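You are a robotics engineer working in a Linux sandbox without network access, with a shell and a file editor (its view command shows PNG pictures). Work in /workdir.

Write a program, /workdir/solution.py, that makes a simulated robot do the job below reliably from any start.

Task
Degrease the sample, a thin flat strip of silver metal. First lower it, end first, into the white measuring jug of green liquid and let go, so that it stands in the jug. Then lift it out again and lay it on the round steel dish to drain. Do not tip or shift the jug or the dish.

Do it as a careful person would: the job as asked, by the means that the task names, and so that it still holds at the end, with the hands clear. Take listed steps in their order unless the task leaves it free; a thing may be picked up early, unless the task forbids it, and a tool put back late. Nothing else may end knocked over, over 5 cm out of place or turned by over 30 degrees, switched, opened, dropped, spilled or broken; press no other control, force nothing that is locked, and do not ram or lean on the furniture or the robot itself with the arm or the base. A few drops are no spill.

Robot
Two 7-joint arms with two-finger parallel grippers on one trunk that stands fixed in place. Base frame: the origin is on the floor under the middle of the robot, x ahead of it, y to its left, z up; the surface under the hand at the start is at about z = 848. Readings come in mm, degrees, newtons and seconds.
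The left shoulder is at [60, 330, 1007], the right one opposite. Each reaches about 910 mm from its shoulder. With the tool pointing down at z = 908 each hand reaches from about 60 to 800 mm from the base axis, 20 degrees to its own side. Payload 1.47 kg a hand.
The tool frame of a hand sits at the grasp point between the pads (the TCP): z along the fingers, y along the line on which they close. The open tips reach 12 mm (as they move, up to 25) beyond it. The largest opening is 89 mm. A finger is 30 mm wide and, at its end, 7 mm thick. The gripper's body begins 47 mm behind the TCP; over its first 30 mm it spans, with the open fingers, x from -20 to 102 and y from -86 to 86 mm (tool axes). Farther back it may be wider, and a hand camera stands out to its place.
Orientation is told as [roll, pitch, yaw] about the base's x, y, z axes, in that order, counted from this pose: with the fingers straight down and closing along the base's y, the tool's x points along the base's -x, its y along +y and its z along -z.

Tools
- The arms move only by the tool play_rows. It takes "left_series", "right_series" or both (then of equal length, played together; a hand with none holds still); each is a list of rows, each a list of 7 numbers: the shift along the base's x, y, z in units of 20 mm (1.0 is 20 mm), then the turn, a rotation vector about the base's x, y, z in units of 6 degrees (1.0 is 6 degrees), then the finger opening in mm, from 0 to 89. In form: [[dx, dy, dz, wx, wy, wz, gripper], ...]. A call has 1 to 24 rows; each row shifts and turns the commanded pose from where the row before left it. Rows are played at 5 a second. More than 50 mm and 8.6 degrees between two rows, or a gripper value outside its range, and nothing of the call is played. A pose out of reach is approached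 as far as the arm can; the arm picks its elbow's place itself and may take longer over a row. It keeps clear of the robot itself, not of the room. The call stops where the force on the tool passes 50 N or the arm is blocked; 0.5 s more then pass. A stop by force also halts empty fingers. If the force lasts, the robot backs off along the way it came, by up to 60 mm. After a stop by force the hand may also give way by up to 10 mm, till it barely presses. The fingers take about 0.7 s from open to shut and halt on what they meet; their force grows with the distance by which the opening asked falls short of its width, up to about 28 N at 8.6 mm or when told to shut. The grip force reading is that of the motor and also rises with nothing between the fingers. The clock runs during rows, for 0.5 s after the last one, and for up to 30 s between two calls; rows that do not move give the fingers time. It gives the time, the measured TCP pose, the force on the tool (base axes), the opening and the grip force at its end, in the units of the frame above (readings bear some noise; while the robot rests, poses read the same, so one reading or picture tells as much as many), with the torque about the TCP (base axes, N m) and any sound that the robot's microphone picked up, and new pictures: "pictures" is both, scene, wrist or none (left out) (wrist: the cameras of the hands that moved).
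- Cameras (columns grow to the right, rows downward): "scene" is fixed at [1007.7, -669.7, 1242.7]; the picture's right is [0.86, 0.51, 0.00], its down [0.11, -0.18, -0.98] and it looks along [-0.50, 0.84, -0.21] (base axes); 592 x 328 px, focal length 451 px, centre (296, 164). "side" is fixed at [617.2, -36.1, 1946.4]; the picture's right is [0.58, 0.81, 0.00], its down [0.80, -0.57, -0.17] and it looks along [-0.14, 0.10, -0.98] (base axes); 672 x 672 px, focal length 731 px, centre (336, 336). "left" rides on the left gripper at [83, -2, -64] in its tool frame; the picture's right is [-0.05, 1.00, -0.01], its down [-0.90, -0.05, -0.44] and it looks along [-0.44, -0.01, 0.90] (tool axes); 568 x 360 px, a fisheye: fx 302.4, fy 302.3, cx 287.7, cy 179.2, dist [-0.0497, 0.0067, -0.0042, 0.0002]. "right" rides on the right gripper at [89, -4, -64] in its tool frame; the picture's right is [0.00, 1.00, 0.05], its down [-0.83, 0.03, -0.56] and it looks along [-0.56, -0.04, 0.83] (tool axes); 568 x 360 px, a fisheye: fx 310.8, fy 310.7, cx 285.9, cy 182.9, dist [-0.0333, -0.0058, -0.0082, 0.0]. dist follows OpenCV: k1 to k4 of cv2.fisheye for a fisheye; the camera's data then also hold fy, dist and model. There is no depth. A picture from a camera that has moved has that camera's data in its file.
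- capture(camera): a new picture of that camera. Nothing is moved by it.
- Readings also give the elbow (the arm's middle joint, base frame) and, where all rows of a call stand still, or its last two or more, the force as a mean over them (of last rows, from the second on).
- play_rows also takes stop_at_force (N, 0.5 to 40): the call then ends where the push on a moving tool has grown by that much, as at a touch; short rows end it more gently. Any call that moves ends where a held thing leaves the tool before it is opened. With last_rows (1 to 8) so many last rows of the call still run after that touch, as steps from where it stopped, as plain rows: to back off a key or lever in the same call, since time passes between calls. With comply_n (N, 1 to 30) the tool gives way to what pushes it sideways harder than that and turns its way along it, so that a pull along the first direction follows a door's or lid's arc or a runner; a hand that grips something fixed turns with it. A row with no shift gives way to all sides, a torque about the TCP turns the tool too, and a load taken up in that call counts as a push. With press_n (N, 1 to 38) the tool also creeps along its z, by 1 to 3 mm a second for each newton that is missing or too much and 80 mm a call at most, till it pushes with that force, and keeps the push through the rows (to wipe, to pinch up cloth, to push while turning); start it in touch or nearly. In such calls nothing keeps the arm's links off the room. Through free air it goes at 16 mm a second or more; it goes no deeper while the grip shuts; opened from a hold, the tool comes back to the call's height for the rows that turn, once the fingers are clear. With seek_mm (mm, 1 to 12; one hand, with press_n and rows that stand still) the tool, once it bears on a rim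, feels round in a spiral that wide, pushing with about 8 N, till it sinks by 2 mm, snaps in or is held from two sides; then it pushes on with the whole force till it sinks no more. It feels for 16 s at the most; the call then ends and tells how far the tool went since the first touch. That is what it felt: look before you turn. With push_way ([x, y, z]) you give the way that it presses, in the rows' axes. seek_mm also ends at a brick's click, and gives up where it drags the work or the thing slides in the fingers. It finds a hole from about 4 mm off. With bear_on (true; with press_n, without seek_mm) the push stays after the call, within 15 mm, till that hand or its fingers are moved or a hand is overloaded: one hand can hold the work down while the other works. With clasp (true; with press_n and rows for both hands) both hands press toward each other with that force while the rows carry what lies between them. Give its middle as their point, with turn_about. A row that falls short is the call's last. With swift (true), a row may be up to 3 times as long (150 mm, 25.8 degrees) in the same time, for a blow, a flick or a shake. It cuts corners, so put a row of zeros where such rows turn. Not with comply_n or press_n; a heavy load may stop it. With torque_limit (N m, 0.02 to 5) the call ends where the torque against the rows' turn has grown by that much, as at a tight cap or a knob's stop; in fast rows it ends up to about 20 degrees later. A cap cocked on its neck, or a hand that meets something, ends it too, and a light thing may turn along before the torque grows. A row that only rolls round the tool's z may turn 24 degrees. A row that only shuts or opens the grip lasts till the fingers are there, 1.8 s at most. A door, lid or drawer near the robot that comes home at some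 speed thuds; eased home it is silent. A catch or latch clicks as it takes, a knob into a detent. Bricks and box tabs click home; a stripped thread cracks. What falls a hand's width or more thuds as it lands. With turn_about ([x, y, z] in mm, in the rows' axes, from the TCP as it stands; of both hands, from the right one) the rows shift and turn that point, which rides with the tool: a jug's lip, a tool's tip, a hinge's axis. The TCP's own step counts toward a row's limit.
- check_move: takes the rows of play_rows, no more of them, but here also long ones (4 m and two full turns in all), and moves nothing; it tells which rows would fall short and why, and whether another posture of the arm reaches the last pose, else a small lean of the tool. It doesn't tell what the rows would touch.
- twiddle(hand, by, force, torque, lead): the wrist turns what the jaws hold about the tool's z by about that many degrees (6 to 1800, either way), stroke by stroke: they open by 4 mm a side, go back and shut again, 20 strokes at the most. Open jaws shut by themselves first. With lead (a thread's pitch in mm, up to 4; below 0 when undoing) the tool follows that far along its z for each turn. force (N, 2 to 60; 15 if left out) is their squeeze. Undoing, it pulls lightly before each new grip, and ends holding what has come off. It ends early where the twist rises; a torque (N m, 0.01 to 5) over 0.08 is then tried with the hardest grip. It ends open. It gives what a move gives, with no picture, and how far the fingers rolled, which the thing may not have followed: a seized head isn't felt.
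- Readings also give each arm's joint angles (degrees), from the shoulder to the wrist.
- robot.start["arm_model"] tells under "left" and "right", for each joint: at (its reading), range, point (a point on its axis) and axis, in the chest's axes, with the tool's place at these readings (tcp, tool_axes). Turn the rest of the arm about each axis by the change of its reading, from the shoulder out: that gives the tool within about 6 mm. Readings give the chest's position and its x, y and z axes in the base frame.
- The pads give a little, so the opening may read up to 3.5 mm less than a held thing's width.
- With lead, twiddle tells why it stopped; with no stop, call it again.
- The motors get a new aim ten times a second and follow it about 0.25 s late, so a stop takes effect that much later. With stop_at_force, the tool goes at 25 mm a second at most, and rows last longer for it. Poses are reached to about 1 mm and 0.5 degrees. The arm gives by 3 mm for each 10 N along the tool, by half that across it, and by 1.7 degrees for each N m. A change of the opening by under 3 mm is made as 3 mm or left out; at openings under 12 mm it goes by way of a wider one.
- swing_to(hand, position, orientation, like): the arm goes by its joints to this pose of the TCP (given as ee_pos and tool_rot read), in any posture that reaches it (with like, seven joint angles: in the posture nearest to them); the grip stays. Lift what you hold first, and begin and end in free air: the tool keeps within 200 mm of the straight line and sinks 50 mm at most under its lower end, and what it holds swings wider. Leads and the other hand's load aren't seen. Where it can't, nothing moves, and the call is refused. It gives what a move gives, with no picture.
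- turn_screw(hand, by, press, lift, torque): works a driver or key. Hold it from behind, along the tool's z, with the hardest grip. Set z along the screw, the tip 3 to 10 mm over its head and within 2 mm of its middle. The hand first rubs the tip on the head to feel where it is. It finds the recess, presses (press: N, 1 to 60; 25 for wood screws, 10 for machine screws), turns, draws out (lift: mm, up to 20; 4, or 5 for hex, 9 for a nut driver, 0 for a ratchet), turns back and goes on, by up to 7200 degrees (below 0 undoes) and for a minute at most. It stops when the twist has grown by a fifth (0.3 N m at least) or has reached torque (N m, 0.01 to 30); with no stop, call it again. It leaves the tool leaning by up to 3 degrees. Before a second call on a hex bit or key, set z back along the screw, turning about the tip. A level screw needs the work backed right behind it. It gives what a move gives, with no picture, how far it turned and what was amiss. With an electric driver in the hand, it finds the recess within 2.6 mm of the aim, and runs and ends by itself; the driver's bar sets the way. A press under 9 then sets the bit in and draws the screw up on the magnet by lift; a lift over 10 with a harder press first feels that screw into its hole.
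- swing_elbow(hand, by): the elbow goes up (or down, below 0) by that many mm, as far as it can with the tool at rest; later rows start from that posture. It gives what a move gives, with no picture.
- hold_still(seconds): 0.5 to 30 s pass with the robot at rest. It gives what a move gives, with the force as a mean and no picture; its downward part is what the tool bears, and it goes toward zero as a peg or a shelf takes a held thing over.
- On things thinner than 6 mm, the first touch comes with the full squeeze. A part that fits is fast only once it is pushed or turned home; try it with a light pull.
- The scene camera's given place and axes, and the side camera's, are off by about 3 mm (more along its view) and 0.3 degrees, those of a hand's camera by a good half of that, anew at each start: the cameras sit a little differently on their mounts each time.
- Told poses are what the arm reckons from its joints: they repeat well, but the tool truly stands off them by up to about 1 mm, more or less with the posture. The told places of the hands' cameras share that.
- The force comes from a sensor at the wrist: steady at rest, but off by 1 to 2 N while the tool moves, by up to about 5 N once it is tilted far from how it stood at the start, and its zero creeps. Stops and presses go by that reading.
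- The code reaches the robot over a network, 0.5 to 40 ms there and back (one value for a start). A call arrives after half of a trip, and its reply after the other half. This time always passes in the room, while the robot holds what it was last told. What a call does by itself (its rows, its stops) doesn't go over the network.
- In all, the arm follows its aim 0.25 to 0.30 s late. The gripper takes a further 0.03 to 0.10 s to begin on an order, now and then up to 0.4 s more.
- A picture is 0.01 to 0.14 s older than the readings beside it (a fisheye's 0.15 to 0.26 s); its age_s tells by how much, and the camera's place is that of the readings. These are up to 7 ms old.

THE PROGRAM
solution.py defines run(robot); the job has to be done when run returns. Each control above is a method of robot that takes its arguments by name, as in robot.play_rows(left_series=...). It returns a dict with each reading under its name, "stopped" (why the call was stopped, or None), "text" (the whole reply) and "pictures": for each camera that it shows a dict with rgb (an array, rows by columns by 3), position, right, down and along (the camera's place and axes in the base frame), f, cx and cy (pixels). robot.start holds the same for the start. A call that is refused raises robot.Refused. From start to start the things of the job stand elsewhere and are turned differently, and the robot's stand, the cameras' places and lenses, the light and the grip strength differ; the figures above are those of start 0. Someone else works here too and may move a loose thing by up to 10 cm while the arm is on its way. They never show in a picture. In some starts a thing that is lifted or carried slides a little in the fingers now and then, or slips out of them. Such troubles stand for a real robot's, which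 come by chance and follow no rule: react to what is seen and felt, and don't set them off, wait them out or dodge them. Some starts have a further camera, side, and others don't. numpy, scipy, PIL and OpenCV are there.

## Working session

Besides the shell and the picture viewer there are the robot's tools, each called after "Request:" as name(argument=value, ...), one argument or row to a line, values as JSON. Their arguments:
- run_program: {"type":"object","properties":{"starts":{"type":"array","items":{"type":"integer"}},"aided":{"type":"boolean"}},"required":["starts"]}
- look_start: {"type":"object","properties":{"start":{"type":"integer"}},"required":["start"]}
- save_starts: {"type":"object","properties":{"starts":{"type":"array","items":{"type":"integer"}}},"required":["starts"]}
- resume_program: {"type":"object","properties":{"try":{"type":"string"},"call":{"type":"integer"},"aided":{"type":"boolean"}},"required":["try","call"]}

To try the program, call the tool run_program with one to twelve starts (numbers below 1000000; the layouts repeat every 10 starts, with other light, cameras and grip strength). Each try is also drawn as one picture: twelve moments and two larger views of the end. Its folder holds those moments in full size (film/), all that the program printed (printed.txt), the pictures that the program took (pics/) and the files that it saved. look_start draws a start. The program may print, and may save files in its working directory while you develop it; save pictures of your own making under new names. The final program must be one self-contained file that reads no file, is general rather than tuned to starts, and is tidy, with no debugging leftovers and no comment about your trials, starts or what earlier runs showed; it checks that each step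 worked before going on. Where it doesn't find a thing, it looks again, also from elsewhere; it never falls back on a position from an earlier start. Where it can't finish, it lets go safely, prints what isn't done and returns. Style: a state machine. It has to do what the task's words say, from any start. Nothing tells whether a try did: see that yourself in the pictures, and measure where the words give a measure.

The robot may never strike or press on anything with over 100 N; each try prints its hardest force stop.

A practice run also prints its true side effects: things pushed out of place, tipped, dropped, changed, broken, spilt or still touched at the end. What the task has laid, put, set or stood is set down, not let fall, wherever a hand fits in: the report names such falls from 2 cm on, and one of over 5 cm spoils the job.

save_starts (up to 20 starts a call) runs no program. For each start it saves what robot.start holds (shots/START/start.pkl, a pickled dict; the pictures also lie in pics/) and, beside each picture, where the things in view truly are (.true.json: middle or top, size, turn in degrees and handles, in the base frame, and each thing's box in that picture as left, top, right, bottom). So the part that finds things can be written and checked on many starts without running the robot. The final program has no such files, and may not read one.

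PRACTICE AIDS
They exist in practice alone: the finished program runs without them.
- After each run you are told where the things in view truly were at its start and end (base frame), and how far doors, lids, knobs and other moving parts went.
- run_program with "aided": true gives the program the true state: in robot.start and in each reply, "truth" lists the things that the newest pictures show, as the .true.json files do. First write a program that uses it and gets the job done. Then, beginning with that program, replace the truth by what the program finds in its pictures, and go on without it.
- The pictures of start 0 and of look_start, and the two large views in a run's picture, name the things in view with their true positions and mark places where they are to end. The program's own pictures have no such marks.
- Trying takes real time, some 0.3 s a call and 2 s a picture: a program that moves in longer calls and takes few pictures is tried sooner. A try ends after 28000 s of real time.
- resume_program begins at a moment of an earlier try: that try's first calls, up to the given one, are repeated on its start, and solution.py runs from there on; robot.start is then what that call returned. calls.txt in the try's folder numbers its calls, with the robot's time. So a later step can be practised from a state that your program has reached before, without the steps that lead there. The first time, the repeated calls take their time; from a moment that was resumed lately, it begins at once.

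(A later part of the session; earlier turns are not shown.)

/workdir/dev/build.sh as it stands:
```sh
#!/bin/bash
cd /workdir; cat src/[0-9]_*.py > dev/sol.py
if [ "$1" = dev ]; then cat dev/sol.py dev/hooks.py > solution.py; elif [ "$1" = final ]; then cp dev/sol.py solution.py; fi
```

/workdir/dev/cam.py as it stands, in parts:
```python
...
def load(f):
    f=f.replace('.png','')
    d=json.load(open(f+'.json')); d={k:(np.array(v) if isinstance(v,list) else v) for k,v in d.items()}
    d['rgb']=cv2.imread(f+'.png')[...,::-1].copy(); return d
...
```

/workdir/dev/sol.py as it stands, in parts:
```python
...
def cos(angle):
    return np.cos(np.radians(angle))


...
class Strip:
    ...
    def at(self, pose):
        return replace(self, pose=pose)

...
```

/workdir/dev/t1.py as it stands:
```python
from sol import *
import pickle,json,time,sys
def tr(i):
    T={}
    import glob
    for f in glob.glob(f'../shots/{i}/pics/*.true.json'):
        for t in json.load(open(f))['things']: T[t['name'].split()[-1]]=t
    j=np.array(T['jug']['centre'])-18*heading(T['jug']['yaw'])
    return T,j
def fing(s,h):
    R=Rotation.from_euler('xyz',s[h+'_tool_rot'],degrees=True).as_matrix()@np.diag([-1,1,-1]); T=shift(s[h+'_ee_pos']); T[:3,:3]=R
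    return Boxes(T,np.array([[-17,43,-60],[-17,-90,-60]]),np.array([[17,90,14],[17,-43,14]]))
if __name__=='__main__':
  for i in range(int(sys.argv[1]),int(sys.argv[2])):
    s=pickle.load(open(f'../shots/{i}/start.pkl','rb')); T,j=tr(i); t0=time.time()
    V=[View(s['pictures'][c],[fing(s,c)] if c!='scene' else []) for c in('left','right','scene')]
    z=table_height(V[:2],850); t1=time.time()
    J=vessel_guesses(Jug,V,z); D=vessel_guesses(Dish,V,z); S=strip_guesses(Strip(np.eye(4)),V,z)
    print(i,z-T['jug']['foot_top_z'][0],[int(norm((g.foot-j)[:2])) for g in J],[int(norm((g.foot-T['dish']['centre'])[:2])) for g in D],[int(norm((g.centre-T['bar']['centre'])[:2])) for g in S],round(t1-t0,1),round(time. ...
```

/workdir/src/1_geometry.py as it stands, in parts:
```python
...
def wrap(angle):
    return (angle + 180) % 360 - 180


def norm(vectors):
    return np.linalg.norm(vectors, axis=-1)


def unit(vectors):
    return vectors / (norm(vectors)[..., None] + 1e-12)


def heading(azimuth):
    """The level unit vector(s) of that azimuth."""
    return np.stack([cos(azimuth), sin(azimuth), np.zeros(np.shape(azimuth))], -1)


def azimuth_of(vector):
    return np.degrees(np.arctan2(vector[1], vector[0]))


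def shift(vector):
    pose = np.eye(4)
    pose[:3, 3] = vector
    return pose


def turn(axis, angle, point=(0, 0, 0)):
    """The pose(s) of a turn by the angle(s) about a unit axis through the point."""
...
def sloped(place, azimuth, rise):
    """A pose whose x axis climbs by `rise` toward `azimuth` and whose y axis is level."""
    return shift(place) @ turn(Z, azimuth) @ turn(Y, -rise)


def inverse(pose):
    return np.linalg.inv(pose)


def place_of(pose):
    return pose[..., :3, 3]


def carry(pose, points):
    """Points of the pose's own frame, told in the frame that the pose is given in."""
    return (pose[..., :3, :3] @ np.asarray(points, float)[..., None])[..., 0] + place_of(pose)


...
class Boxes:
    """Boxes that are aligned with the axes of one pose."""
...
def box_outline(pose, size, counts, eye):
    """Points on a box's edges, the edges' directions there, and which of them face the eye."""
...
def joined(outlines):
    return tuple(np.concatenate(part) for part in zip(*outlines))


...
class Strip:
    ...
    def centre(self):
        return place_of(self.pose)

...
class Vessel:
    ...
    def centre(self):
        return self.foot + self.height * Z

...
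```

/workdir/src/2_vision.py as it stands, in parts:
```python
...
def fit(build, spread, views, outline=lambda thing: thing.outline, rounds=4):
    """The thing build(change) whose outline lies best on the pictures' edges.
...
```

View /workdir/dev/a.png

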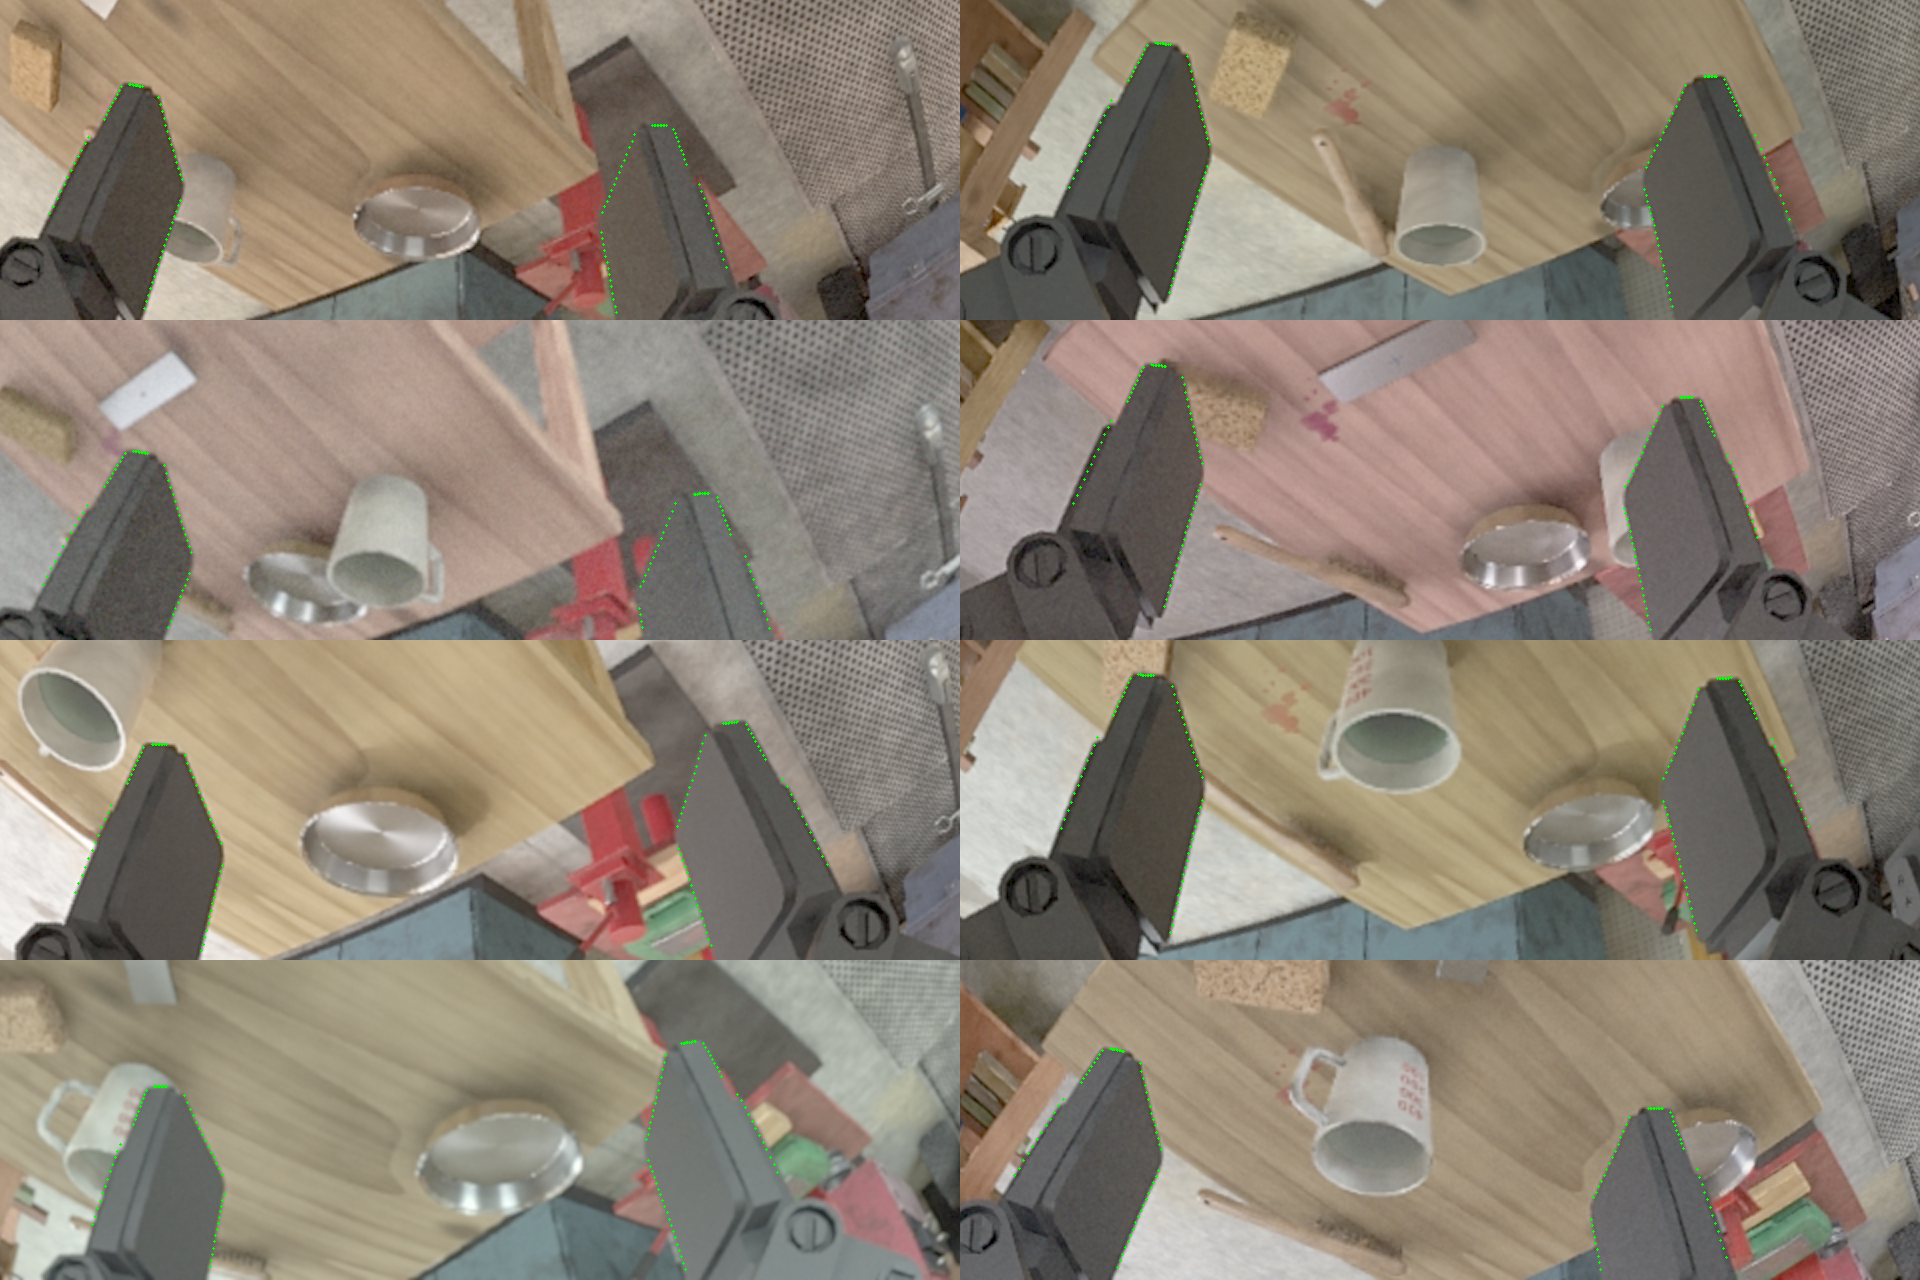

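```bash
cd /workdir; cat >> src/2_vision.py <<'E'
def fit_freely(strip, views, reach, twist, outline=lambda thing: thing.outline):
    """The strip shifted by about `reach` and turned by about `twist` to suit the pictures."""
    def build(change):
        move = shift(change[:3])
        move[:3, :3] = Rotation.from_rotvec(change[3:], degrees=True).as_matrix()
        return strip.at(strip.pose @ move)

    return fit(build, [reach] * 3 + [twist] * 3, views, outline)


def dry_part(jug):
    """The outline of a strip in the jug, without what lies deep in the liquid."""
    def of(strip):
        def outline(eye):
            points, tangents, facing = box_outline(strip.pose, strip.size, (60, 20, 3), eye)
            return points, tangents, facing & (points[:, 2] > jug.centre[2] - 45)
        return outline
    return of


def standing(strip, jug, azimuth, lean, gap=0.0, aside=0.0):
    """The pose of a strip with its foot on the jug's floor that leans on the rim toward `azimuth`."""
    out = np.sqrt(max(jug.mouth ** 2 - (strip.width / 2 + abs(aside)) ** 2, 1)) - gap
    rest = jug.centre + out * heading(azimuth) + aside * heading(azimuth + 90)
    inside = (jug.height - jug.floor) / cos(lean)
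    return sloped(rest, azimuth, 90 - lean) @ shift((strip.length / 2 - inside, 0, strip.thickness / 2))


def fit_standing(strip, jug, views, azimuth, lean):
    def build(change):
        pose = standing(strip, jug, azimuth + change[0], lean + change[1], change[2])
        return strip.at(pose @ shift((*change[3:5], 0)) @ turn(Z, change[5], strip.length / 3 * X)
                        @ turn(X, change[6]))

    return fit(build, [5, 3, 1.2, 1.2, 1.5, 1, 1.5], views, dry_part(jug))


def resting(strip, dish, azimuth, rise, margin=6.0):
    """The pose of a strip with one end on the dish's floor that climbs to the rim toward `azimuth`."""
    out = np.sqrt(dish.floor_radius ** 2 - (strip.width / 2) ** 2) - margin
    end = dish.foot + dish.floor * Z - out * heading(azimuth)
    return sloped(end, azimuth, rise) @ shift((strip.length / 2, 0, strip.thickness / 2))


def slid(strip, tool, change):
    """The held strip after it has slid and pivoted between the pads."""
    slide = shift((change[0], 0, change[1])) @ turn(Y, change[2], 18 * Z)
    return strip.at(tool @ slide @ inverse(tool) @ strip.pose)


E
cat > src/3_arm.py <<'E'
# ---------------------------------------------------------------------------- the arms

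WIDE_OPEN, SHUT = 89.0, 0.0
PAD = 30.0
TOOL_DOWN = np.diag([-1.0, 1.0, -1.0])
FINGER_EDGES = (((12, 44.5, 10.8), (-12, 44.5, 10.8), 14), ((-14.8, 44.5, 7), (-14.8, 44.5, -23), 20),
                ((14.9, 47.2, 10.3), (14.9, 50, 10.3), 10), ((14.9, 51.3, 9), (14.9, 51.3, 0), 9),
                ((14.9, 52.5, -5), (14.9, 52.5, -23), 12))


def tip_reach(opening):
    """How far the finger tips stand beyond the TCP."""
    return np.interp(opening, (0, 20, 40, 50, 60, 70, 89), (25, 25.5, 24.3, 23.1, 21.2, 18.7, 12.4))


@dataclass
class OpenFingers:
    """The wide open fingers as their own camera sees them."""
    pose: np.ndarray

    def outline(self, eye):
        lines = [carry(self.pose, np.linspace(*edge) * (1, side, 1))
                 for edge, side in product(FINGER_EDGES, (-1, 1))]
        return joined((line, unit(np.gradient(line, axis=0)), np.ones(len(line), bool)) for line in lines)


def angle_about(axis, start, end):
    return np.degrees(np.arctan2(np.cross(start, end) @ axis,
                                 (start * end).sum(-1) - (start @ axis) * (end @ axis)))


def two_turns(outer, inner, start, end, branch):
    """The angles about two crossed axes that bring `start` to `end`; NaN where there are none."""
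    on_outer, on_inner = end @ outer, start @ inner
    rest = (start * start).sum(-1) - on_outer ** 2 - on_inner ** 2
    rest = branch * np.sqrt(np.where(rest > 0, rest, np.nan))
    between = np.outer(on_outer, outer) + np.outer(on_inner, inner) + np.outer(rest, np.cross(outer, inner))
    return angle_about(outer, between, end), angle_about(inner, start, between)


class Arm:
    """The readings, the kinematics and the shape of one arm."""

    def __init__(self, name, start):
        self.name, self.order = name, WIDE_OPEN
        self.read(start)
        model, chest = start["arm_model"][name], shift(start["chest position"])
        chest[:3, :3] = np.array(start["chest axes"]).T
        self.points = carry(chest, model["point"])
        self.axes = unit(np.array(model["axis"]) @ chest[:3, :3].T)
        self.model_joints, self.limits = np.array(model["at"]), np.array(model["range"]).T
        self.model_tool = chest @ shift(model["tcp"])
        self.model_tool[:3, :3] @= Rotation.from_matrix(np.array(model["tool_axes"]).T).as_matrix()
        self.shoulder, self.wrist = self.points[1], self.points[5]
        bends = np.arange(*self.limits[:, 3], 0.5) - self.model_joints[3]
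        spans = norm(carry(self.joint(3, bends), self.wrist) - self.shoulder)
        self.spans, self.bends = spans[:spans.argmax():-1], bends[:spans.argmax():-1]
        camera = start["pictures"][name]
        self.camera = shift(camera["position"])
        self.camera[:3, :3] = np.array([camera["right"], camera["down"], camera["along"]]).T
        self.camera = inverse(self.pose) @ self.camera
        self.camera_error = np.zeros(3)

    def read(self, reply):
        self.pose = shift(reply[f"{self.name}_ee_pos"])
        angles = Rotation.from_euler("xyz", reply[f"{self.name}_tool_rot"], degrees=True)
        self.pose[:3, :3] = angles.as_matrix() @ TOOL_DOWN
        self.joints = np.array(reply[f"{self.name}_joint angles"])
        self.opening = reply[f"{self.name}_grip_width"]
        self.force = np.array(reply[f"{self.name}_wrist_force"])

    def joint(self, index, change):
        return turn(self.axes[index], change, self.points[index])

    def forward(self, postures):
        """For rows of joint angles: the tool's poses, the joints' places and their axes."""
        moved, points, axes = np.eye(4), [], []
        for index, change in enumerate((postures - self.model_joints).T):
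            moved = moved @ self.joint(index, change)
            points.append(carry(moved, self.points[index]))
            axes.append(moved[:, :3, :3] @ self.axes[index])
        return moved @ self.model_tool, np.stack(points, 1), np.stack(axes, 1)

    def postures(self, pose):
        """The postures that reach a pose, solved in closed form for many angles of the last joint."""
        last, wrist_side, shoulder_side = np.array(list(product(range(-168, 169, 3), (-1, 1), (-1, 1)))).T
        change = np.zeros((7, len(last)))
        change[6] = last - self.model_joints[6]
        rest = pose @ inverse(self.model_tool) @ self.joint(6, -change[6])
        span = carry(rest, self.wrist) - self.shoulder
        change[3] = np.interp(norm(span), self.spans, self.bends, np.nan, np.nan)
        if np.isnan(change[3]).all():
            return np.zeros((0, 7))
        change[4:6] = two_turns(self.axes[4], self.axes[5], -(span[:, None] @ rest[:, :3, :3])[:, 0],
                                carry(self.joint(3, -change[3]), self.shoulder) - self.wrist, wrist_side)
        for index in (5, 4, 3):
            rest = rest @ self.joint(index, -change[index])
        change[:2] = two_turns(self.axes[0], self.axes[1], self.axes[2][None],
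                               rest[:, :3, :3] @ self.axes[2], shoulder_side)
        rest = self.joint(1, -change[1]) @ self.joint(0, -change[0]) @ rest
        change[2] = angle_about(self.axes[2], self.axes[1], rest[:, :3, :3] @ self.axes[1])
        joints = wrap(change.T + self.model_joints)
        allowed = ((joints > self.limits[0] + 5) & (joints < self.limits[1] - 5)).all(1)
        return joints[allowed & (abs(joints[:, [0, 2, 4]]) < (130, 110, 125)).all(1)]

    def strain(self, postures):
        """How awkward each posture is: near a limit, stretched, twisted, low or singular."""
        tools, points, axes = self.forward(postures)
        slack = np.minimum(postures - self.limits[0], self.limits[1] - postures)
        reserve = self.spans[-1] - norm(points[:, 5] - self.shoulder)
        jacobian = np.concatenate([axes, np.cross(axes, place_of(tools)[:, None] - points) / 400], -1)
        ease = np.linalg.svd(jacobian, compute_uv=False)[:, -1]
        return (2 * np.exp(-slack / 12).sum(1) + 5 * np.exp(-reserve / 10) + 2 * np.exp(-ease / 0.05)
                + 0.4 * ((postures[:, [2, 4]] / 90) ** 2).sum(1)
                + np.maximum((self.shoulder[2] + 80 - points[:, 3, 2]) / 100, 0) ** 2)

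    def fingers(self, pose, opening):
        inner, tip = opening / 2, tip_reach(opening)
        low = np.array([(-15, inner, tip - 42), (-12, inner - 3, tip - 55), (-12, inner - 5, -78)])
        high = np.array([(15, inner + 8, tip), (12, inner + 24, tip - 38), (12, inner + 43, tip - 55)])
        return Boxes(pose, np.vstack([low, np.where(Y, -high, low)]), np.vstack([high, np.where(Y, -low, high)]))

    def body(self, pose):
        """The gripper's housing, the wrist, and the camera on its stalk."""
        x, y, z = place_of(self.camera)
        low = [(-27, -53, -80), (-40, -53, -290), (-58, -22, -120), (x - 14, y - 18, z - 32), (35, y - 7, -130)]
        high = [(27, 53, -45), (40, 53, -80), (-28, 22, -78), (x + 30, y + 18, z + 10), (x, y + 7, z - 20)]
        return Boxes(pose, np.array(low), np.array(high))

    def links(self):
        """The upper arm and the forearm as they stand."""
        points = self.forward(self.joints[None])[1][0]
        for start, end in (points[[1, 3]], points[[3, 5]]):
            way = end - start
            pose = sloped(start, azimuth_of(way), np.degrees(np.arcsin(unit(way)[2])))
            yield Boxes(pose, np.full((1, 3), -55), np.array([[norm(way) + 50, 55, 55]]))

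    def aimed(self, point, distance, azimuth, slant, sway=0.0):
        """The tool pose whose camera looks down at a point, which then shows above the fingers."""
        sight = sloped(point, azimuth, slant - 90) @ turn(Z, sway) @ shift(-distance * X)
        return sight @ turn(Y, 98) @ turn(Z, -90) @ inverse(self.camera)

    def facing(self, point):
        return azimuth_of(point - self.shoulder)


E
dev/build.sh; cd dev; cat > t4.py <<'E'
from t1 import *
np.set_printoptions(precision=1,suppress=True,linewidth=150)
s=pickle.load(open(f'../shots/0/start.pkl','rb'))
for h,q,p in(('right',[163.5, -37.7, -122.3, 125.1, 18.7, -45.5, -42.2],[640.8, -15.1, 986.0]),('left',[168.4, -76.3, -54.8, 60.9, -106.0, 109.4, -153.2],[700.3, 90.0, 1100.3])):
    a=Arm(h,s); T=a.forward(np.array([q]))[0][0]; print(place_of(T)-p, a.spans[[0,-1]])
    t=time.time(); Q=a.postures(T); t1=time.time(); c=a.strain(Q); print(len(Q),t1-t,time.time()-t1,abs(a.forward(Q)[0]-T).max(),Q[c.argmin()],c.min())
    for x in(350,450,550,650,750,850):
        P=np.array([x,0,900.]); T=a.aimed(P,230,a.facing(P),0); Q=a.postures(T)
        if len(Q): c=a.strain(Q); print(x,place_of(T),T[:3,2],Q[c.argmin()],c.min().round(2))
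E
OMP_NUM_THREADS=1 python3 t4.py
```

```text
[-0.2  0.6  0.2] [136.5 648.8]
104 0.0013294219970703125 0.0008282661437988281 0.08278109420166402 [ 24.   24.3   3.7 126.6  -3.3 -42.5   0. ] 0.06207098813080922
350 [ 321.5  -43.  1034.5] [ 0.3  0.3 -0.9] [ 47.9 -37.4   0.9 148.2  -3.6  43.2   3. ] 0.13
450 [ 415.5  -38.4 1034.5] [ 0.4  0.2 -0.9] [ 38.  -21.7   2.2 137.   -3.4  38.7   3. ] 0.05
550 [ 511.5  -34.4 1034.5] [ 0.4  0.2 -0.9] [ 25.3  -6.1   8.5 122.2  -3.3  37.8   3. ] 0.02
650 [ 608.8  -31.1 1034.5] [ 0.4  0.2 -0.9] [ 33.3  10.1  -4.2 103.2  -3.4  40.8   3. ] 0.01
750 [ 706.9  -28.4 1034.5] [ 0.4  0.1 -0.9] [25.9 28.6 -0.1 76.9 -3.9 48.5  3. ] 0.03
[-0. -0. -0.] [136.5 648.8]
13 0.0010952949523925781 0.0003139972686767578 0.08060647720689929 [ -16.8   43.7   70.1   62.7  -48.1   78.  -159. ] 1.0701804170179012
350 [ 306.9   40.6 1041.8] [ 0.2 -0.2 -0.9] [ 52.  -33.8  -1.7 141.   -2.5  54.5   6. ] 0.07
450 [ 401.4   33.8 1041.8] [ 0.2 -0.2 -0.9] [ 45.4 -18.9  -3.6 129.7  -2.9  51.    6. ] 0.03
550 [ 498.    28.3 1041.8] [ 0.3 -0.2 -0.9] [ 10.5  -3.8  23.7 114.5   1.   50.7   3. ] 0.04
650 [ 595.9   23.9 1041.8] [ 0.3 -0.1 -0.9] [36.  13.2 -6.7 94.3  1.  54.3  3. ] 0.01
750 [ 694.5   20.4 1041.8] [ 0.3 -0.1 -0.9] [28.3 33.8 -3.2 63.9  1.2 64.   3. ] 0.14
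```

```bash
cd /workdir && ls . src dev runs | head -120 && cat src/1_geometry.py
```

```text
.:
dev
pics
runs
shots
solution.py
src
start0

dev:
a.png
b.png
build.sh
c.png
cam.py
chg.py
e1.py
e2.py
e3.py
e4.py
e5.py
lib.py
o1
o2
sheet.py
sol.py
t1.py
t2.py
t3.py
t4.py

runs:
002_start0
003_start0
004_start0
005_start0
006_start10
006_start20
006_start30
006_start40
006_start50
006_start60
006_start70
006_start80
007_start100
007_start110
007_start120
007_start30
007_start80
007_start90

src:
1_geometry.py
2_vision.py
3_arm.py
"""Degrease the sample: stand the metal strip in the jug, then lay it on the dish.

Lengths are in mm and angles in degrees, in the base frame. A pose is a 4 x 4 matrix.
"""
from dataclasses import dataclass, replace
from enum import Enum, auto
from itertools import product

import cv2
import numpy as np
from scipy.ndimage import gaussian_filter1d, maximum_filter
from scipy.spatial.transform import Rotation

# ---------------------------------------------------------------------------- geometry

X, Y, Z = np.eye(3)


def sin(angle):
    return np.sin(np.radians(angle))


def cos(angle):
    return np.cos(np.radians(angle))


def wrap(angle):
    return (angle + 180) % 360 - 180


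def norm(vectors):
    return np.linalg.norm(vectors, axis=-1)


def unit(vectors):
    return vectors / (norm(vectors)[..., None] + 1e-12)


def heading(azimuth):
    """The level unit vector(s) of that azimuth."""
    return np.stack([cos(azimuth), sin(azimuth), np.zeros(np.shape(azimuth))], -1)


def azimuth_of(vector):
    return np.degrees(np.arctan2(vector[1], vector[0]))


def shift(vector):
    pose = np.eye(4)
    pose[:3, 3] = vector
    return pose


def turn(axis, angle, point=(0, 0, 0)):
    """The pose(s) of a turn by the angle(s) about a unit axis through the point."""
    skew = np.array([[0, -axis[2], axis[1]], [axis[2], 0, -axis[0]], [-axis[1], axis[0], 0]])
    angle = np.asarray(angle, float)[..., None, None]
    pose = np.zeros(angle.shape[:-2] + (4, 4))
    pose[..., :3, :3] = np.eye(3) + sin(angle) * skew + (1 - cos(angle)) * (skew @ skew)
    pose[..., :3, 3] = point - pose[..., :3, :3] @ point
    pose[..., 3, 3] = 1
    return pose


def sloped(place, azimuth, rise):
    """A pose whose x axis climbs by `rise` toward `azimuth` and whose y axis is level."""
    return shift(place) @ turn(Z, azimuth) @ turn(Y, -rise)


def inverse(pose):
    return np.linalg.inv(pose)


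def place_of(pose):
    return pose[..., :3, 3]


def carry(pose, points):
    """Points of the pose's own frame, told in the frame that the pose is given in."""
    return (pose[..., :3, :3] @ np.asarray(points, float)[..., None])[..., 0] + place_of(pose)


def turn_between(first, second):
    return Rotation.from_matrix(second[:3, :3] @ first[:3, :3].T).as_rotvec(degrees=True)


@dataclass
class Boxes:
    """Boxes that are aligned with the axes of one pose."""
    pose: np.ndarray
    low: np.ndarray
    high: np.ndarray

    def corners(self):
        picks = np.array(list(product((False, True), repeat=3)))
        return carry(self.pose, np.where(picks, self.high[:, None], self.low[:, None]))

    def gaps(self, points):
        """For each box the distance to the nearest of the points; below zero if inside."""
        local = (points - place_of(self.pose)) @ self.pose[:3, :3]
        beyond = np.maximum(self.low[:, None] - local, local - self.high[:, None])
        return (norm(np.maximum(beyond, 0)) + np.minimum(beyond.max(-1), 0)).min(1, initial=1e3)

    def hides(self, eye, points):
        start = (eye - place_of(self.pose)) @ self.pose[:3, :3]
        way = ((points - eye) @ self.pose[:3, :3])[..., None, :] + 1e-9
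        first, second = (self.low - start) / way, (self.high - start) / way
        enter, leave = np.minimum(first, second).max(-1), np.maximum(first, second).min(-1)
        return ((0 < enter) & (enter < leave) & (enter < 0.995)).any(-1)


def box_outline(pose, size, counts, eye):
    """Points on a box's edges, the edges' directions there, and which of them face the eye."""
    half = np.asarray(size) / 2
    local_eye = (eye - place_of(pose)) @ pose[:3, :3]
    points, tangents, facing = [], [], []
    for axis, first, second in product(range(3), (-1, 1), (-1, 1)):
        signs = np.roll([0.0, first, second], axis)
        edge = np.tile(signs, (counts[axis], 1))
        edge[:, axis] = np.linspace(-0.92, 0.92, counts[axis])
        points.append(edge * half)
        tangents.append(np.tile(pose[:3, axis], (counts[axis], 1)))
        facing.append(np.full(counts[axis], (signs * local_eye > half).any()))
    return carry(pose, np.vstack(points)), np.vstack(tangents), np.concatenate(facing)


def joined(outlines):
    return tuple(np.concatenate(part) for part in zip(*outlines))


# ---------------------------------------------------------------------------- the things

@dataclass
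class Strip:
    """The sample. Its pose lies at its middle, with x along it and z across its faces."""
    pose: np.ndarray
    length: float = 140.0
    width: float = 40.0
    thickness: float = 6.0

    @property
    def size(self):
        return np.array([self.length, self.width, self.thickness])

    @property
    def centre(self):
        return place_of(self.pose)

    def at(self, pose):
        return replace(self, pose=pose)

    def boxes(self):
        return Boxes(self.pose, -self.size[None] / 2, self.size[None] / 2)

    def outline(self, eye):
        return box_outline(self.pose, self.size, (36, 16, 0), eye)

    def surface(self):
        return np.vstack([self.outline(Z)[0], self.boxes().corners()[0]])

    def hides(self, eye, points):
        return self.boxes().hides(eye, points)


@dataclass
class Vessel:
    """A round open vessel with a straight, flaring wall; `foot` is where its axis meets the table."""
    foot: np.ndarray
    radius: float
    height: float
    wall: float
    floor: float
    taper: float

    @property
    def centre(self):
        return self.foot + self.height * Z

    @property
    def mouth(self):
        return self.radius - self.wall

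    @property
    def floor_radius(self):
        return self.mouth * self.taper

    def ring(self, radius, height, count):
        angles = np.arange(count) * 360 / count
        return self.foot + radius * heading(angles) + height * Z, heading(angles + 90)

    def rings(self):
        return [(self.radius, self.height - 0.7, 90), (self.mouth, self.height - 0.7, 45)]

    def outline(self, eye):
        points, tangents = joined(self.ring(*ring) for ring in self.rings())
        return points, tangents, ~self.hides(eye, points)

    def surface(self):
        rings = [(self.radius, self.height, 100), (self.mouth, self.height, 100)]
        rings += [(self.radius * (self.taper + (1 - self.taper) * part), self.height * part, 36)
                  for part in (0.3, 0.5, 0.7, 0.87)]
        return np.vstack([self.ring(*ring)[0] for ring in rings])

    def hides(self, eye, points):
        """Whether the line of sight to each point crosses the wall below the rim."""
        local, way = points - self.foot, eye - points
        to_rim = np.clip((self.height - local[..., 2]) / np.maximum(way[..., 2], 1e-3), 0, 1)
        steps = to_rim[..., None] * np.linspace(0.1, 1, 8)
        line = local[..., None, :] + steps[..., None] * way[..., None, :]
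        bore = np.interp(line[..., 2], (self.floor, self.height), (self.floor_radius, self.mouth))
        inside = norm(line[..., :2]) < bore + self.wall / 2
        on_floor = norm(local[..., :2]) < self.floor_radius + 1
        return (inside.any(-1) | on_floor) & ~inside.all(-1) & (local[..., 2] < self.height - 2)


@dataclass
class Dish(Vessel):
    radius: float = 74.0
    height: float = 42.0
    wall: float = 2.5
    floor: float = 14.0
    taper: float = 0.86

    def rings(self):
        return super().rings() + [(self.floor_radius, self.floor, 45)]


@dataclass
class Jug(Vessel):
    radius: float = 48.0
    height: float = 110.0
    wall: float = 3.0
    floor: float = 4.0
    taper: float = 0.85
    handle: float | None = None

    def handle_outline(self, eye):
        """The two outer edges of the handle."""
        bends = np.array([(1.1, 0.95), (1.35, 0.94), (1.6, 0.87), (1.72, 0.76), (1.7, 0.4), (1.3, 0.25)])
        along = np.linspace(0, len(bends) - 1, 26)
        out, up = (np.interp(along, range(len(bends)), column)[:, None] for column in bends.T)
        spine = self.foot + out * self.radius * heading(self.handle) + up * self.height * Z
        points = np.vstack([spine + side * heading(self.handle + 90) for side in (-5, 5)])
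        return points, np.tile(unit(np.gradient(spine, axis=0)), (2, 1)), ~self.hides(eye, points)

    def surface(self):
        handles = range(0, 360, 20) if self.handle is None else [self.handle]
        return np.vstack([super().surface()]
                         + [replace(self, handle=way).handle_outline(Z)[0] for way in handles])
```

```bash
cd /workdir && cat src/2_vision.py
```

```text
# ---------------------------------------------------------------------------- vision

SEARCH_AREA = ((200, 1050), (-600, 600))
EDGE_WINDOW = 40


class View:
    """One picture, with its camera and the bodies that may stand in the way in it."""

    def __init__(self, picture, blockers=()):
        self.picture, self.blockers = picture, list(blockers)
        self.eye = np.array(picture["position"], float)
        self.axes = np.array([picture["right"], picture["down"], picture["along"]], float).T
        smooth = cv2.GaussianBlur(np.asarray(picture["rgb"], np.float32), (0, 0), 0.7)
        red, green, blue = cv2.split(np.log(smooth + 12))
        self.tones = cv2.merge([(red + green + blue) / 3, 1.5 * (red - green), 1.2 * (green - blue)])

    def project(self, points):
        local, lens = (points - self.eye) @ self.axes, self.picture
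        if lens.get("model") == "fisheye":
            aside = norm(local[..., :2]) + 1e-9
            angle = np.minimum(np.arctan2(aside, local[..., 2]), 1.4)
            scale = angle * np.polyval([*lens["dist"][::-1], 1], angle ** 2) / aside
        else:
            scale = 1 / np.maximum(local[..., 2], 1)
        focal = np.array([lens["f"], lens.get("fy", lens["f"])])
        return local[..., :2] * scale[..., None] * focal + (lens["cx"] - 0.5, lens["cy"] - 0.5)

    def sees(self, points):
        pixels, size = self.project(points), np.array(self.tones.shape[1::-1])
        seen = ((pixels > 3) & (pixels < size - 4)).all(-1)
        seen &= unit(points - self.eye) @ self.axes[:, 2] > cos(56)
        for blocker in self.blockers:
            seen &= ~blocker.hides(self.eye, points)
        return seen

    def sample(self, pixels):
        return cv2.remap(self.tones, pixels.astype(np.float32), None, cv2.INTER_LINEAR,
                         borderMode=cv2.BORDER_REPLICATE)

    def across(self, points, tangents):
        """The pixels of outline points and the outline's normals in the picture."""
        pixels = self.project(points)
        along = unit(self.project(points + tangents) - pixels)
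        return pixels, along[:, ::-1] * (1, -1)

    def edges(self, pixels, normals, window):
        """How clearly an edge runs along the outline at each whole pixel's offset from it."""
        line = pixels[:, None] + np.arange(-window - 1, window + 2)[:, None] * normals[:, None]
        aside = 2 * (normals[:, ::-1] * (1, -1))[:, None]
        tones = sum(self.sample(line + side * aside) for side in (-1, 0, 1)) / 3
        step = norm(tones[:, 2:] - tones[:, :-2])
        around = gaussian_filter1d(step, 3.5, axis=1)
        return (step - around) / (around + 0.06)

    def from_above(self, grid):
        """The picture laid on a level grid of points, and where that is in sight."""
        seen = cv2.resize(self.sees(grid[::5, ::5]).astype(np.float32), grid.shape[1::-1])
        return self.sample(self.project(grid)), cv2.erode(seen, np.ones((7, 7)))


def level_grid(height, step):
    xs, ys = (np.arange(*span, step, dtype=float) for span in SEARCH_AREA)
    return np.stack([*np.meshgrid(xs, ys), np.full((len(ys), len(xs)), height)], -1)


def table_height(views, around):
    """The height of the plane on which the pictures' textures agree best."""
    def agreement(height):
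        patterns = []
        for view in views:
            tones, seen = view.from_above(level_grid(height, 3))
            detail = cv2.GaussianBlur(tones[..., 0], (0, 0), 1) - cv2.GaussianBlur(tones[..., 0], (0, 0), 4)
            patterns.append(seen * detail / np.sqrt(cv2.GaussianBlur(detail ** 2, (0, 0), 5) + 1e-4))
        return (sum(patterns) ** 2 - sum(pattern ** 2 for pattern in patterns)).mean()

    rough = max(around + np.arange(-120, 121, 8), key=agreement)
    return max(rough + np.arange(-6, 7, 1.0), key=agreement)


def edge_field(views, grid):
    """Edge directions on the grid as doubled angles, averaged over the views."""
    field, weight = 0, 0
    for view in views:
        tones, seen = view.from_above(grid)
        tones = cv2.GaussianBlur(tones, (0, 0), 0.8)
        slope = np.gradient(tones, axis=1) + 1j * np.gradient(tones, axis=0)
        field = field + seen * (slope ** 2).sum(-1) / ((abs(slope) ** 2).sum(-1) + 0.05 ** 2)
        weight = weight + seen
    return field / (weight + 0.4)


def match(field, points, tangents, step):
    """How well the edges follow a level outline, for each place of its middle on the grid."""
    reach = int(norm(points[:, :2]).max() / step) + 2
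    kernel = np.zeros((2 * reach + 1, 2 * reach + 1), complex)
    columns, rows = (np.round(points[:, :2] / step).astype(int) + reach).T
    np.add.at(kernel, (rows, columns), -(tangents[:, 0] + 1j * tangents[:, 1]) ** 2 / len(points))
    parts = [cv2.filter2D(part(field).astype(np.float32), -1, part(kernel).astype(np.float32),
                          borderType=cv2.BORDER_CONSTANT) for part in (np.real, np.imag)]
    return np.maximum(sum(parts), 0.01)


def peaks(score, count=3):
    rows, columns = np.nonzero((score == maximum_filter(score, 25)) & (score > 0.1))
    return sorted(zip(rows, columns), key=lambda cell: -score[cell])[:count]


def vessel_guesses(kind, views, table, step=2):
    """The likeliest places of a vessel of that kind, the best first."""
    model = kind(np.zeros(3))
    grid = level_grid(table + model.height, step)
    field, scores = edge_field(views, grid), []
    for scale in (0.93, 0.96, 0.99, 1.02, 1.05):
        quarters = zip(*(np.split(part, 4) for part in model.ring(scale * model.radius, 0, 160)))
        scores.append(np.prod([match(field, *quarter, step) for quarter in quarters], 0) ** 0.25)
    return [kind(grid[cell] - model.height * Z) for cell in peaks(np.max(scores, 0))]


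def strip_guesses(strip, views, table, step=2):
    """The likeliest poses of the strip lying flat at that height, the best first."""
    grid = level_grid(table + strip.thickness, step)
    field, scores = edge_field(views, grid), []
    azimuths, run = np.arange(0, 180, 3), np.linspace(-0.45, 0.45, 60)[:, None]
    for azimuth in azimuths:
        long, wide = strip.length * heading(azimuth), strip.width * heading(azimuth + 90)
        sides = [match(field, sign * out / 2 + run * along, np.tile(unit(along), (len(run), 1)), step)
                 for out, along in ((wide, long), (long, wide)) for sign in (-1, 1)]
        ends = [cv2.dilate(end, np.ones((3, 3))) for end in sides[2:]]
        scores.append((sides[0] * sides[1]) ** 0.3 * (ends[0] * ends[1]) ** 0.2)
    best = np.argmax(scores, 0)
    return [strip.at(sloped(grid[cell] - strip.thickness / 2 * Z, azimuths[best[cell]], 0))
            for cell in peaks(np.max(scores, 0))]


def support(outline, views, slack=1):
    """The share of an outline's visible points that lie on edges in the pictures."""
    hits = []
    for view in views:
        points, tangents, facing = outline(view.eye)
        seen = facing & view.sees(points)
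        if seen.any():
            edges = view.edges(*view.across(points[seen], tangents[seen]), slack + 8)
            hits += list(np.clip(edges[:, 8:-8].max(1) / 0.5, 0, 1))
    return sum(hits) / max(len(hits), 40)


def fit(build, spread, views, outline=lambda thing: thing.outline, rounds=4):
    """The thing build(change) whose outline lies best on the pictures' edges.

    `spread` tells by how much each number of the change is expected to differ from zero.
    """
    spread, random = np.array(spread, float), np.random.default_rng(0)
    best = np.zeros(len(spread))
    for width in 1.2 * 0.6 ** np.arange(rounds):
        shapes = [outline(build((best + nudge) * spread))
                  for nudge in (0, *0.01 * np.eye(len(spread)))]
        edges, rates = [], []
        for view in views:
            points, tangents, facing = shapes[0](view.eye)
            seen = facing & view.sees(points)
            if seen.any():
                pixels, normals = view.across(points[seen], tangents[seen])
                moved = np.array([view.project(shape(view.eye)[0][seen]) for shape in shapes[1:]])
                rates.append(((moved - pixels) * normals).sum(-1) / 0.01)
                edges.append(view.edges(pixels, normals, EDGE_WINDOW))
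        if not edges:
            break
        tries = [anneal(np.vstack(edges), np.hstack(rates), best, width * part, random)
                 for part in (1, 1, 0.5, 0.2, 0.05)]
        best = max(tries, key=lambda found: found[0])[1]
    return build(best * spread)


def anneal(edges, rates, start, width, random):
    """Cross-entropy search, given the edges across each point and how fast the points move."""
    def score(numbers, table):
        at = np.clip((numbers - start) @ rates + EDGE_WINDOW, 0, 2 * EDGE_WINDOW - 0.001)
        index = at.astype(int) + np.arange(len(table)) * table.shape[1]
        value = table.take(index) * (1 - at % 1) + table.take(index + 1) * (at % 1)
        return value.mean(-1) - 0.006 * (numbers ** 2).sum(-1)

    mean, scatter = start, width ** 2 * np.eye(len(start))
    for blur in (2, 1.5, 1.5, 1, 1, 0.7, 0.7, 0.5, 0.5, 0.5):
        drawn = random.multivariate_normal(mean, scatter, 400)
        table = gaussian_filter1d(np.maximum(edges, 0), blur, axis=1)
        elite = drawn[np.argsort(score(drawn, table))[-24:]]
        mean, scatter = elite[-10:].mean(0), 0.1 * scatter + np.atleast_2d(np.cov(elite.T))
    return score(mean, np.maximum(edges, 0)), mean


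def fit_vessel(vessel, views, reach, resize=False):
    """The vessel moved by up to about `reach`, and perhaps resized, to suit the pictures."""
    def build(change):
        moved = replace(vessel, foot=vessel.foot + (*change[:2], 0))
        if resize:
            moved.radius, moved.height = vessel.radius + change[2], vessel.height + change[3]
        return moved

    sizes = [0.04 * vessel.radius, 0.04 * vessel.height + 1] if resize else []
    return fit(build, [reach, reach, *sizes], views)


def fit_handle(jug, views):
    def turned(way):
        return replace(jug, handle=way)

    rough = max(range(0, 360, 2), key=lambda way: support(turned(way).handle_outline, views, 2))
    return turned(rough)


def fit_lying(strip, views, reach, resize=False):
    """The strip moved in its own plane, and perhaps resized, to suit the pictures."""
    def build(change):
        moved = strip.at(strip.pose @ shift((*change[:2], 0)) @ turn(Z, change[2]))
        if resize:
            moved.length, moved.width = strip.length + change[3], strip.width + change[4]
            moved.pose = moved.pose @ shift(change[5] * Z)
        return moved

    sizes = [0.04 * strip.length, 0.04 * strip.width, 3] if resize else []
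    return fit(build, [reach, reach, 3, *sizes], views)


def fit_freely(strip, views, reach, twist, outline=lambda thing: thing.outline):
    """The strip shifted by about `reach` and turned by about `twist` to suit the pictures."""
    def build(change):
        move = shift(change[:3])
        move[:3, :3] = Rotation.from_rotvec(change[3:], degrees=True).as_matrix()
        return strip.at(strip.pose @ move)

    return fit(build, [reach] * 3 + [twist] * 3, views, outline)


def dry_part(jug):
    """The outline of a strip in the jug, without what lies deep in the liquid."""
    def of(strip):
        def outline(eye):
            points, tangents, facing = box_outline(strip.pose, strip.size, (60, 20, 3), eye)
            return points, tangents, facing & (points[:, 2] > jug.centre[2] - 45)
        return outline
    return of


def standing(strip, jug, azimuth, lean, gap=0.0, aside=0.0):
    """The pose of a strip with its foot on the jug's floor that leans on the rim toward `azimuth`."""
    out = np.sqrt(max(jug.mouth ** 2 - (strip.width / 2 + abs(aside)) ** 2, 1)) - gap
    rest = jug.centre + out * heading(azimuth) + aside * heading(azimuth + 90)
    inside = (jug.height - jug.floor) / cos(lean)
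    return sloped(rest, azimuth, 90 - lean) @ shift((strip.length / 2 - inside, 0, strip.thickness / 2))


def fit_standing(strip, jug, views, azimuth, lean):
    def build(change):
        pose = standing(strip, jug, azimuth + change[0], lean + change[1], change[2])
        return strip.at(pose @ shift((*change[3:5], 0)) @ turn(Z, change[5], strip.length / 3 * X)
                        @ turn(X, change[6]))

    return fit(build, [5, 3, 1.2, 1.2, 1.5, 1, 1.5], views, dry_part(jug))


def resting(strip, dish, azimuth, rise, margin=6.0):
    """The pose of a strip with one end on the dish's floor that climbs to the rim toward `azimuth`."""
    out = np.sqrt(dish.floor_radius ** 2 - (strip.width / 2) ** 2) - margin
    end = dish.foot + dish.floor * Z - out * heading(azimuth)
    return sloped(end, azimuth, rise) @ shift((strip.length / 2, 0, strip.thickness / 2))


def slid(strip, tool, change):
    """The held strip after it has slid and pivoted between the pads."""
    slide = shift((change[0], 0, change[1])) @ turn(Y, change[2], 18 * Z)
    return strip.at(tool @ slide @ inverse(tool) @ strip.pose)
```

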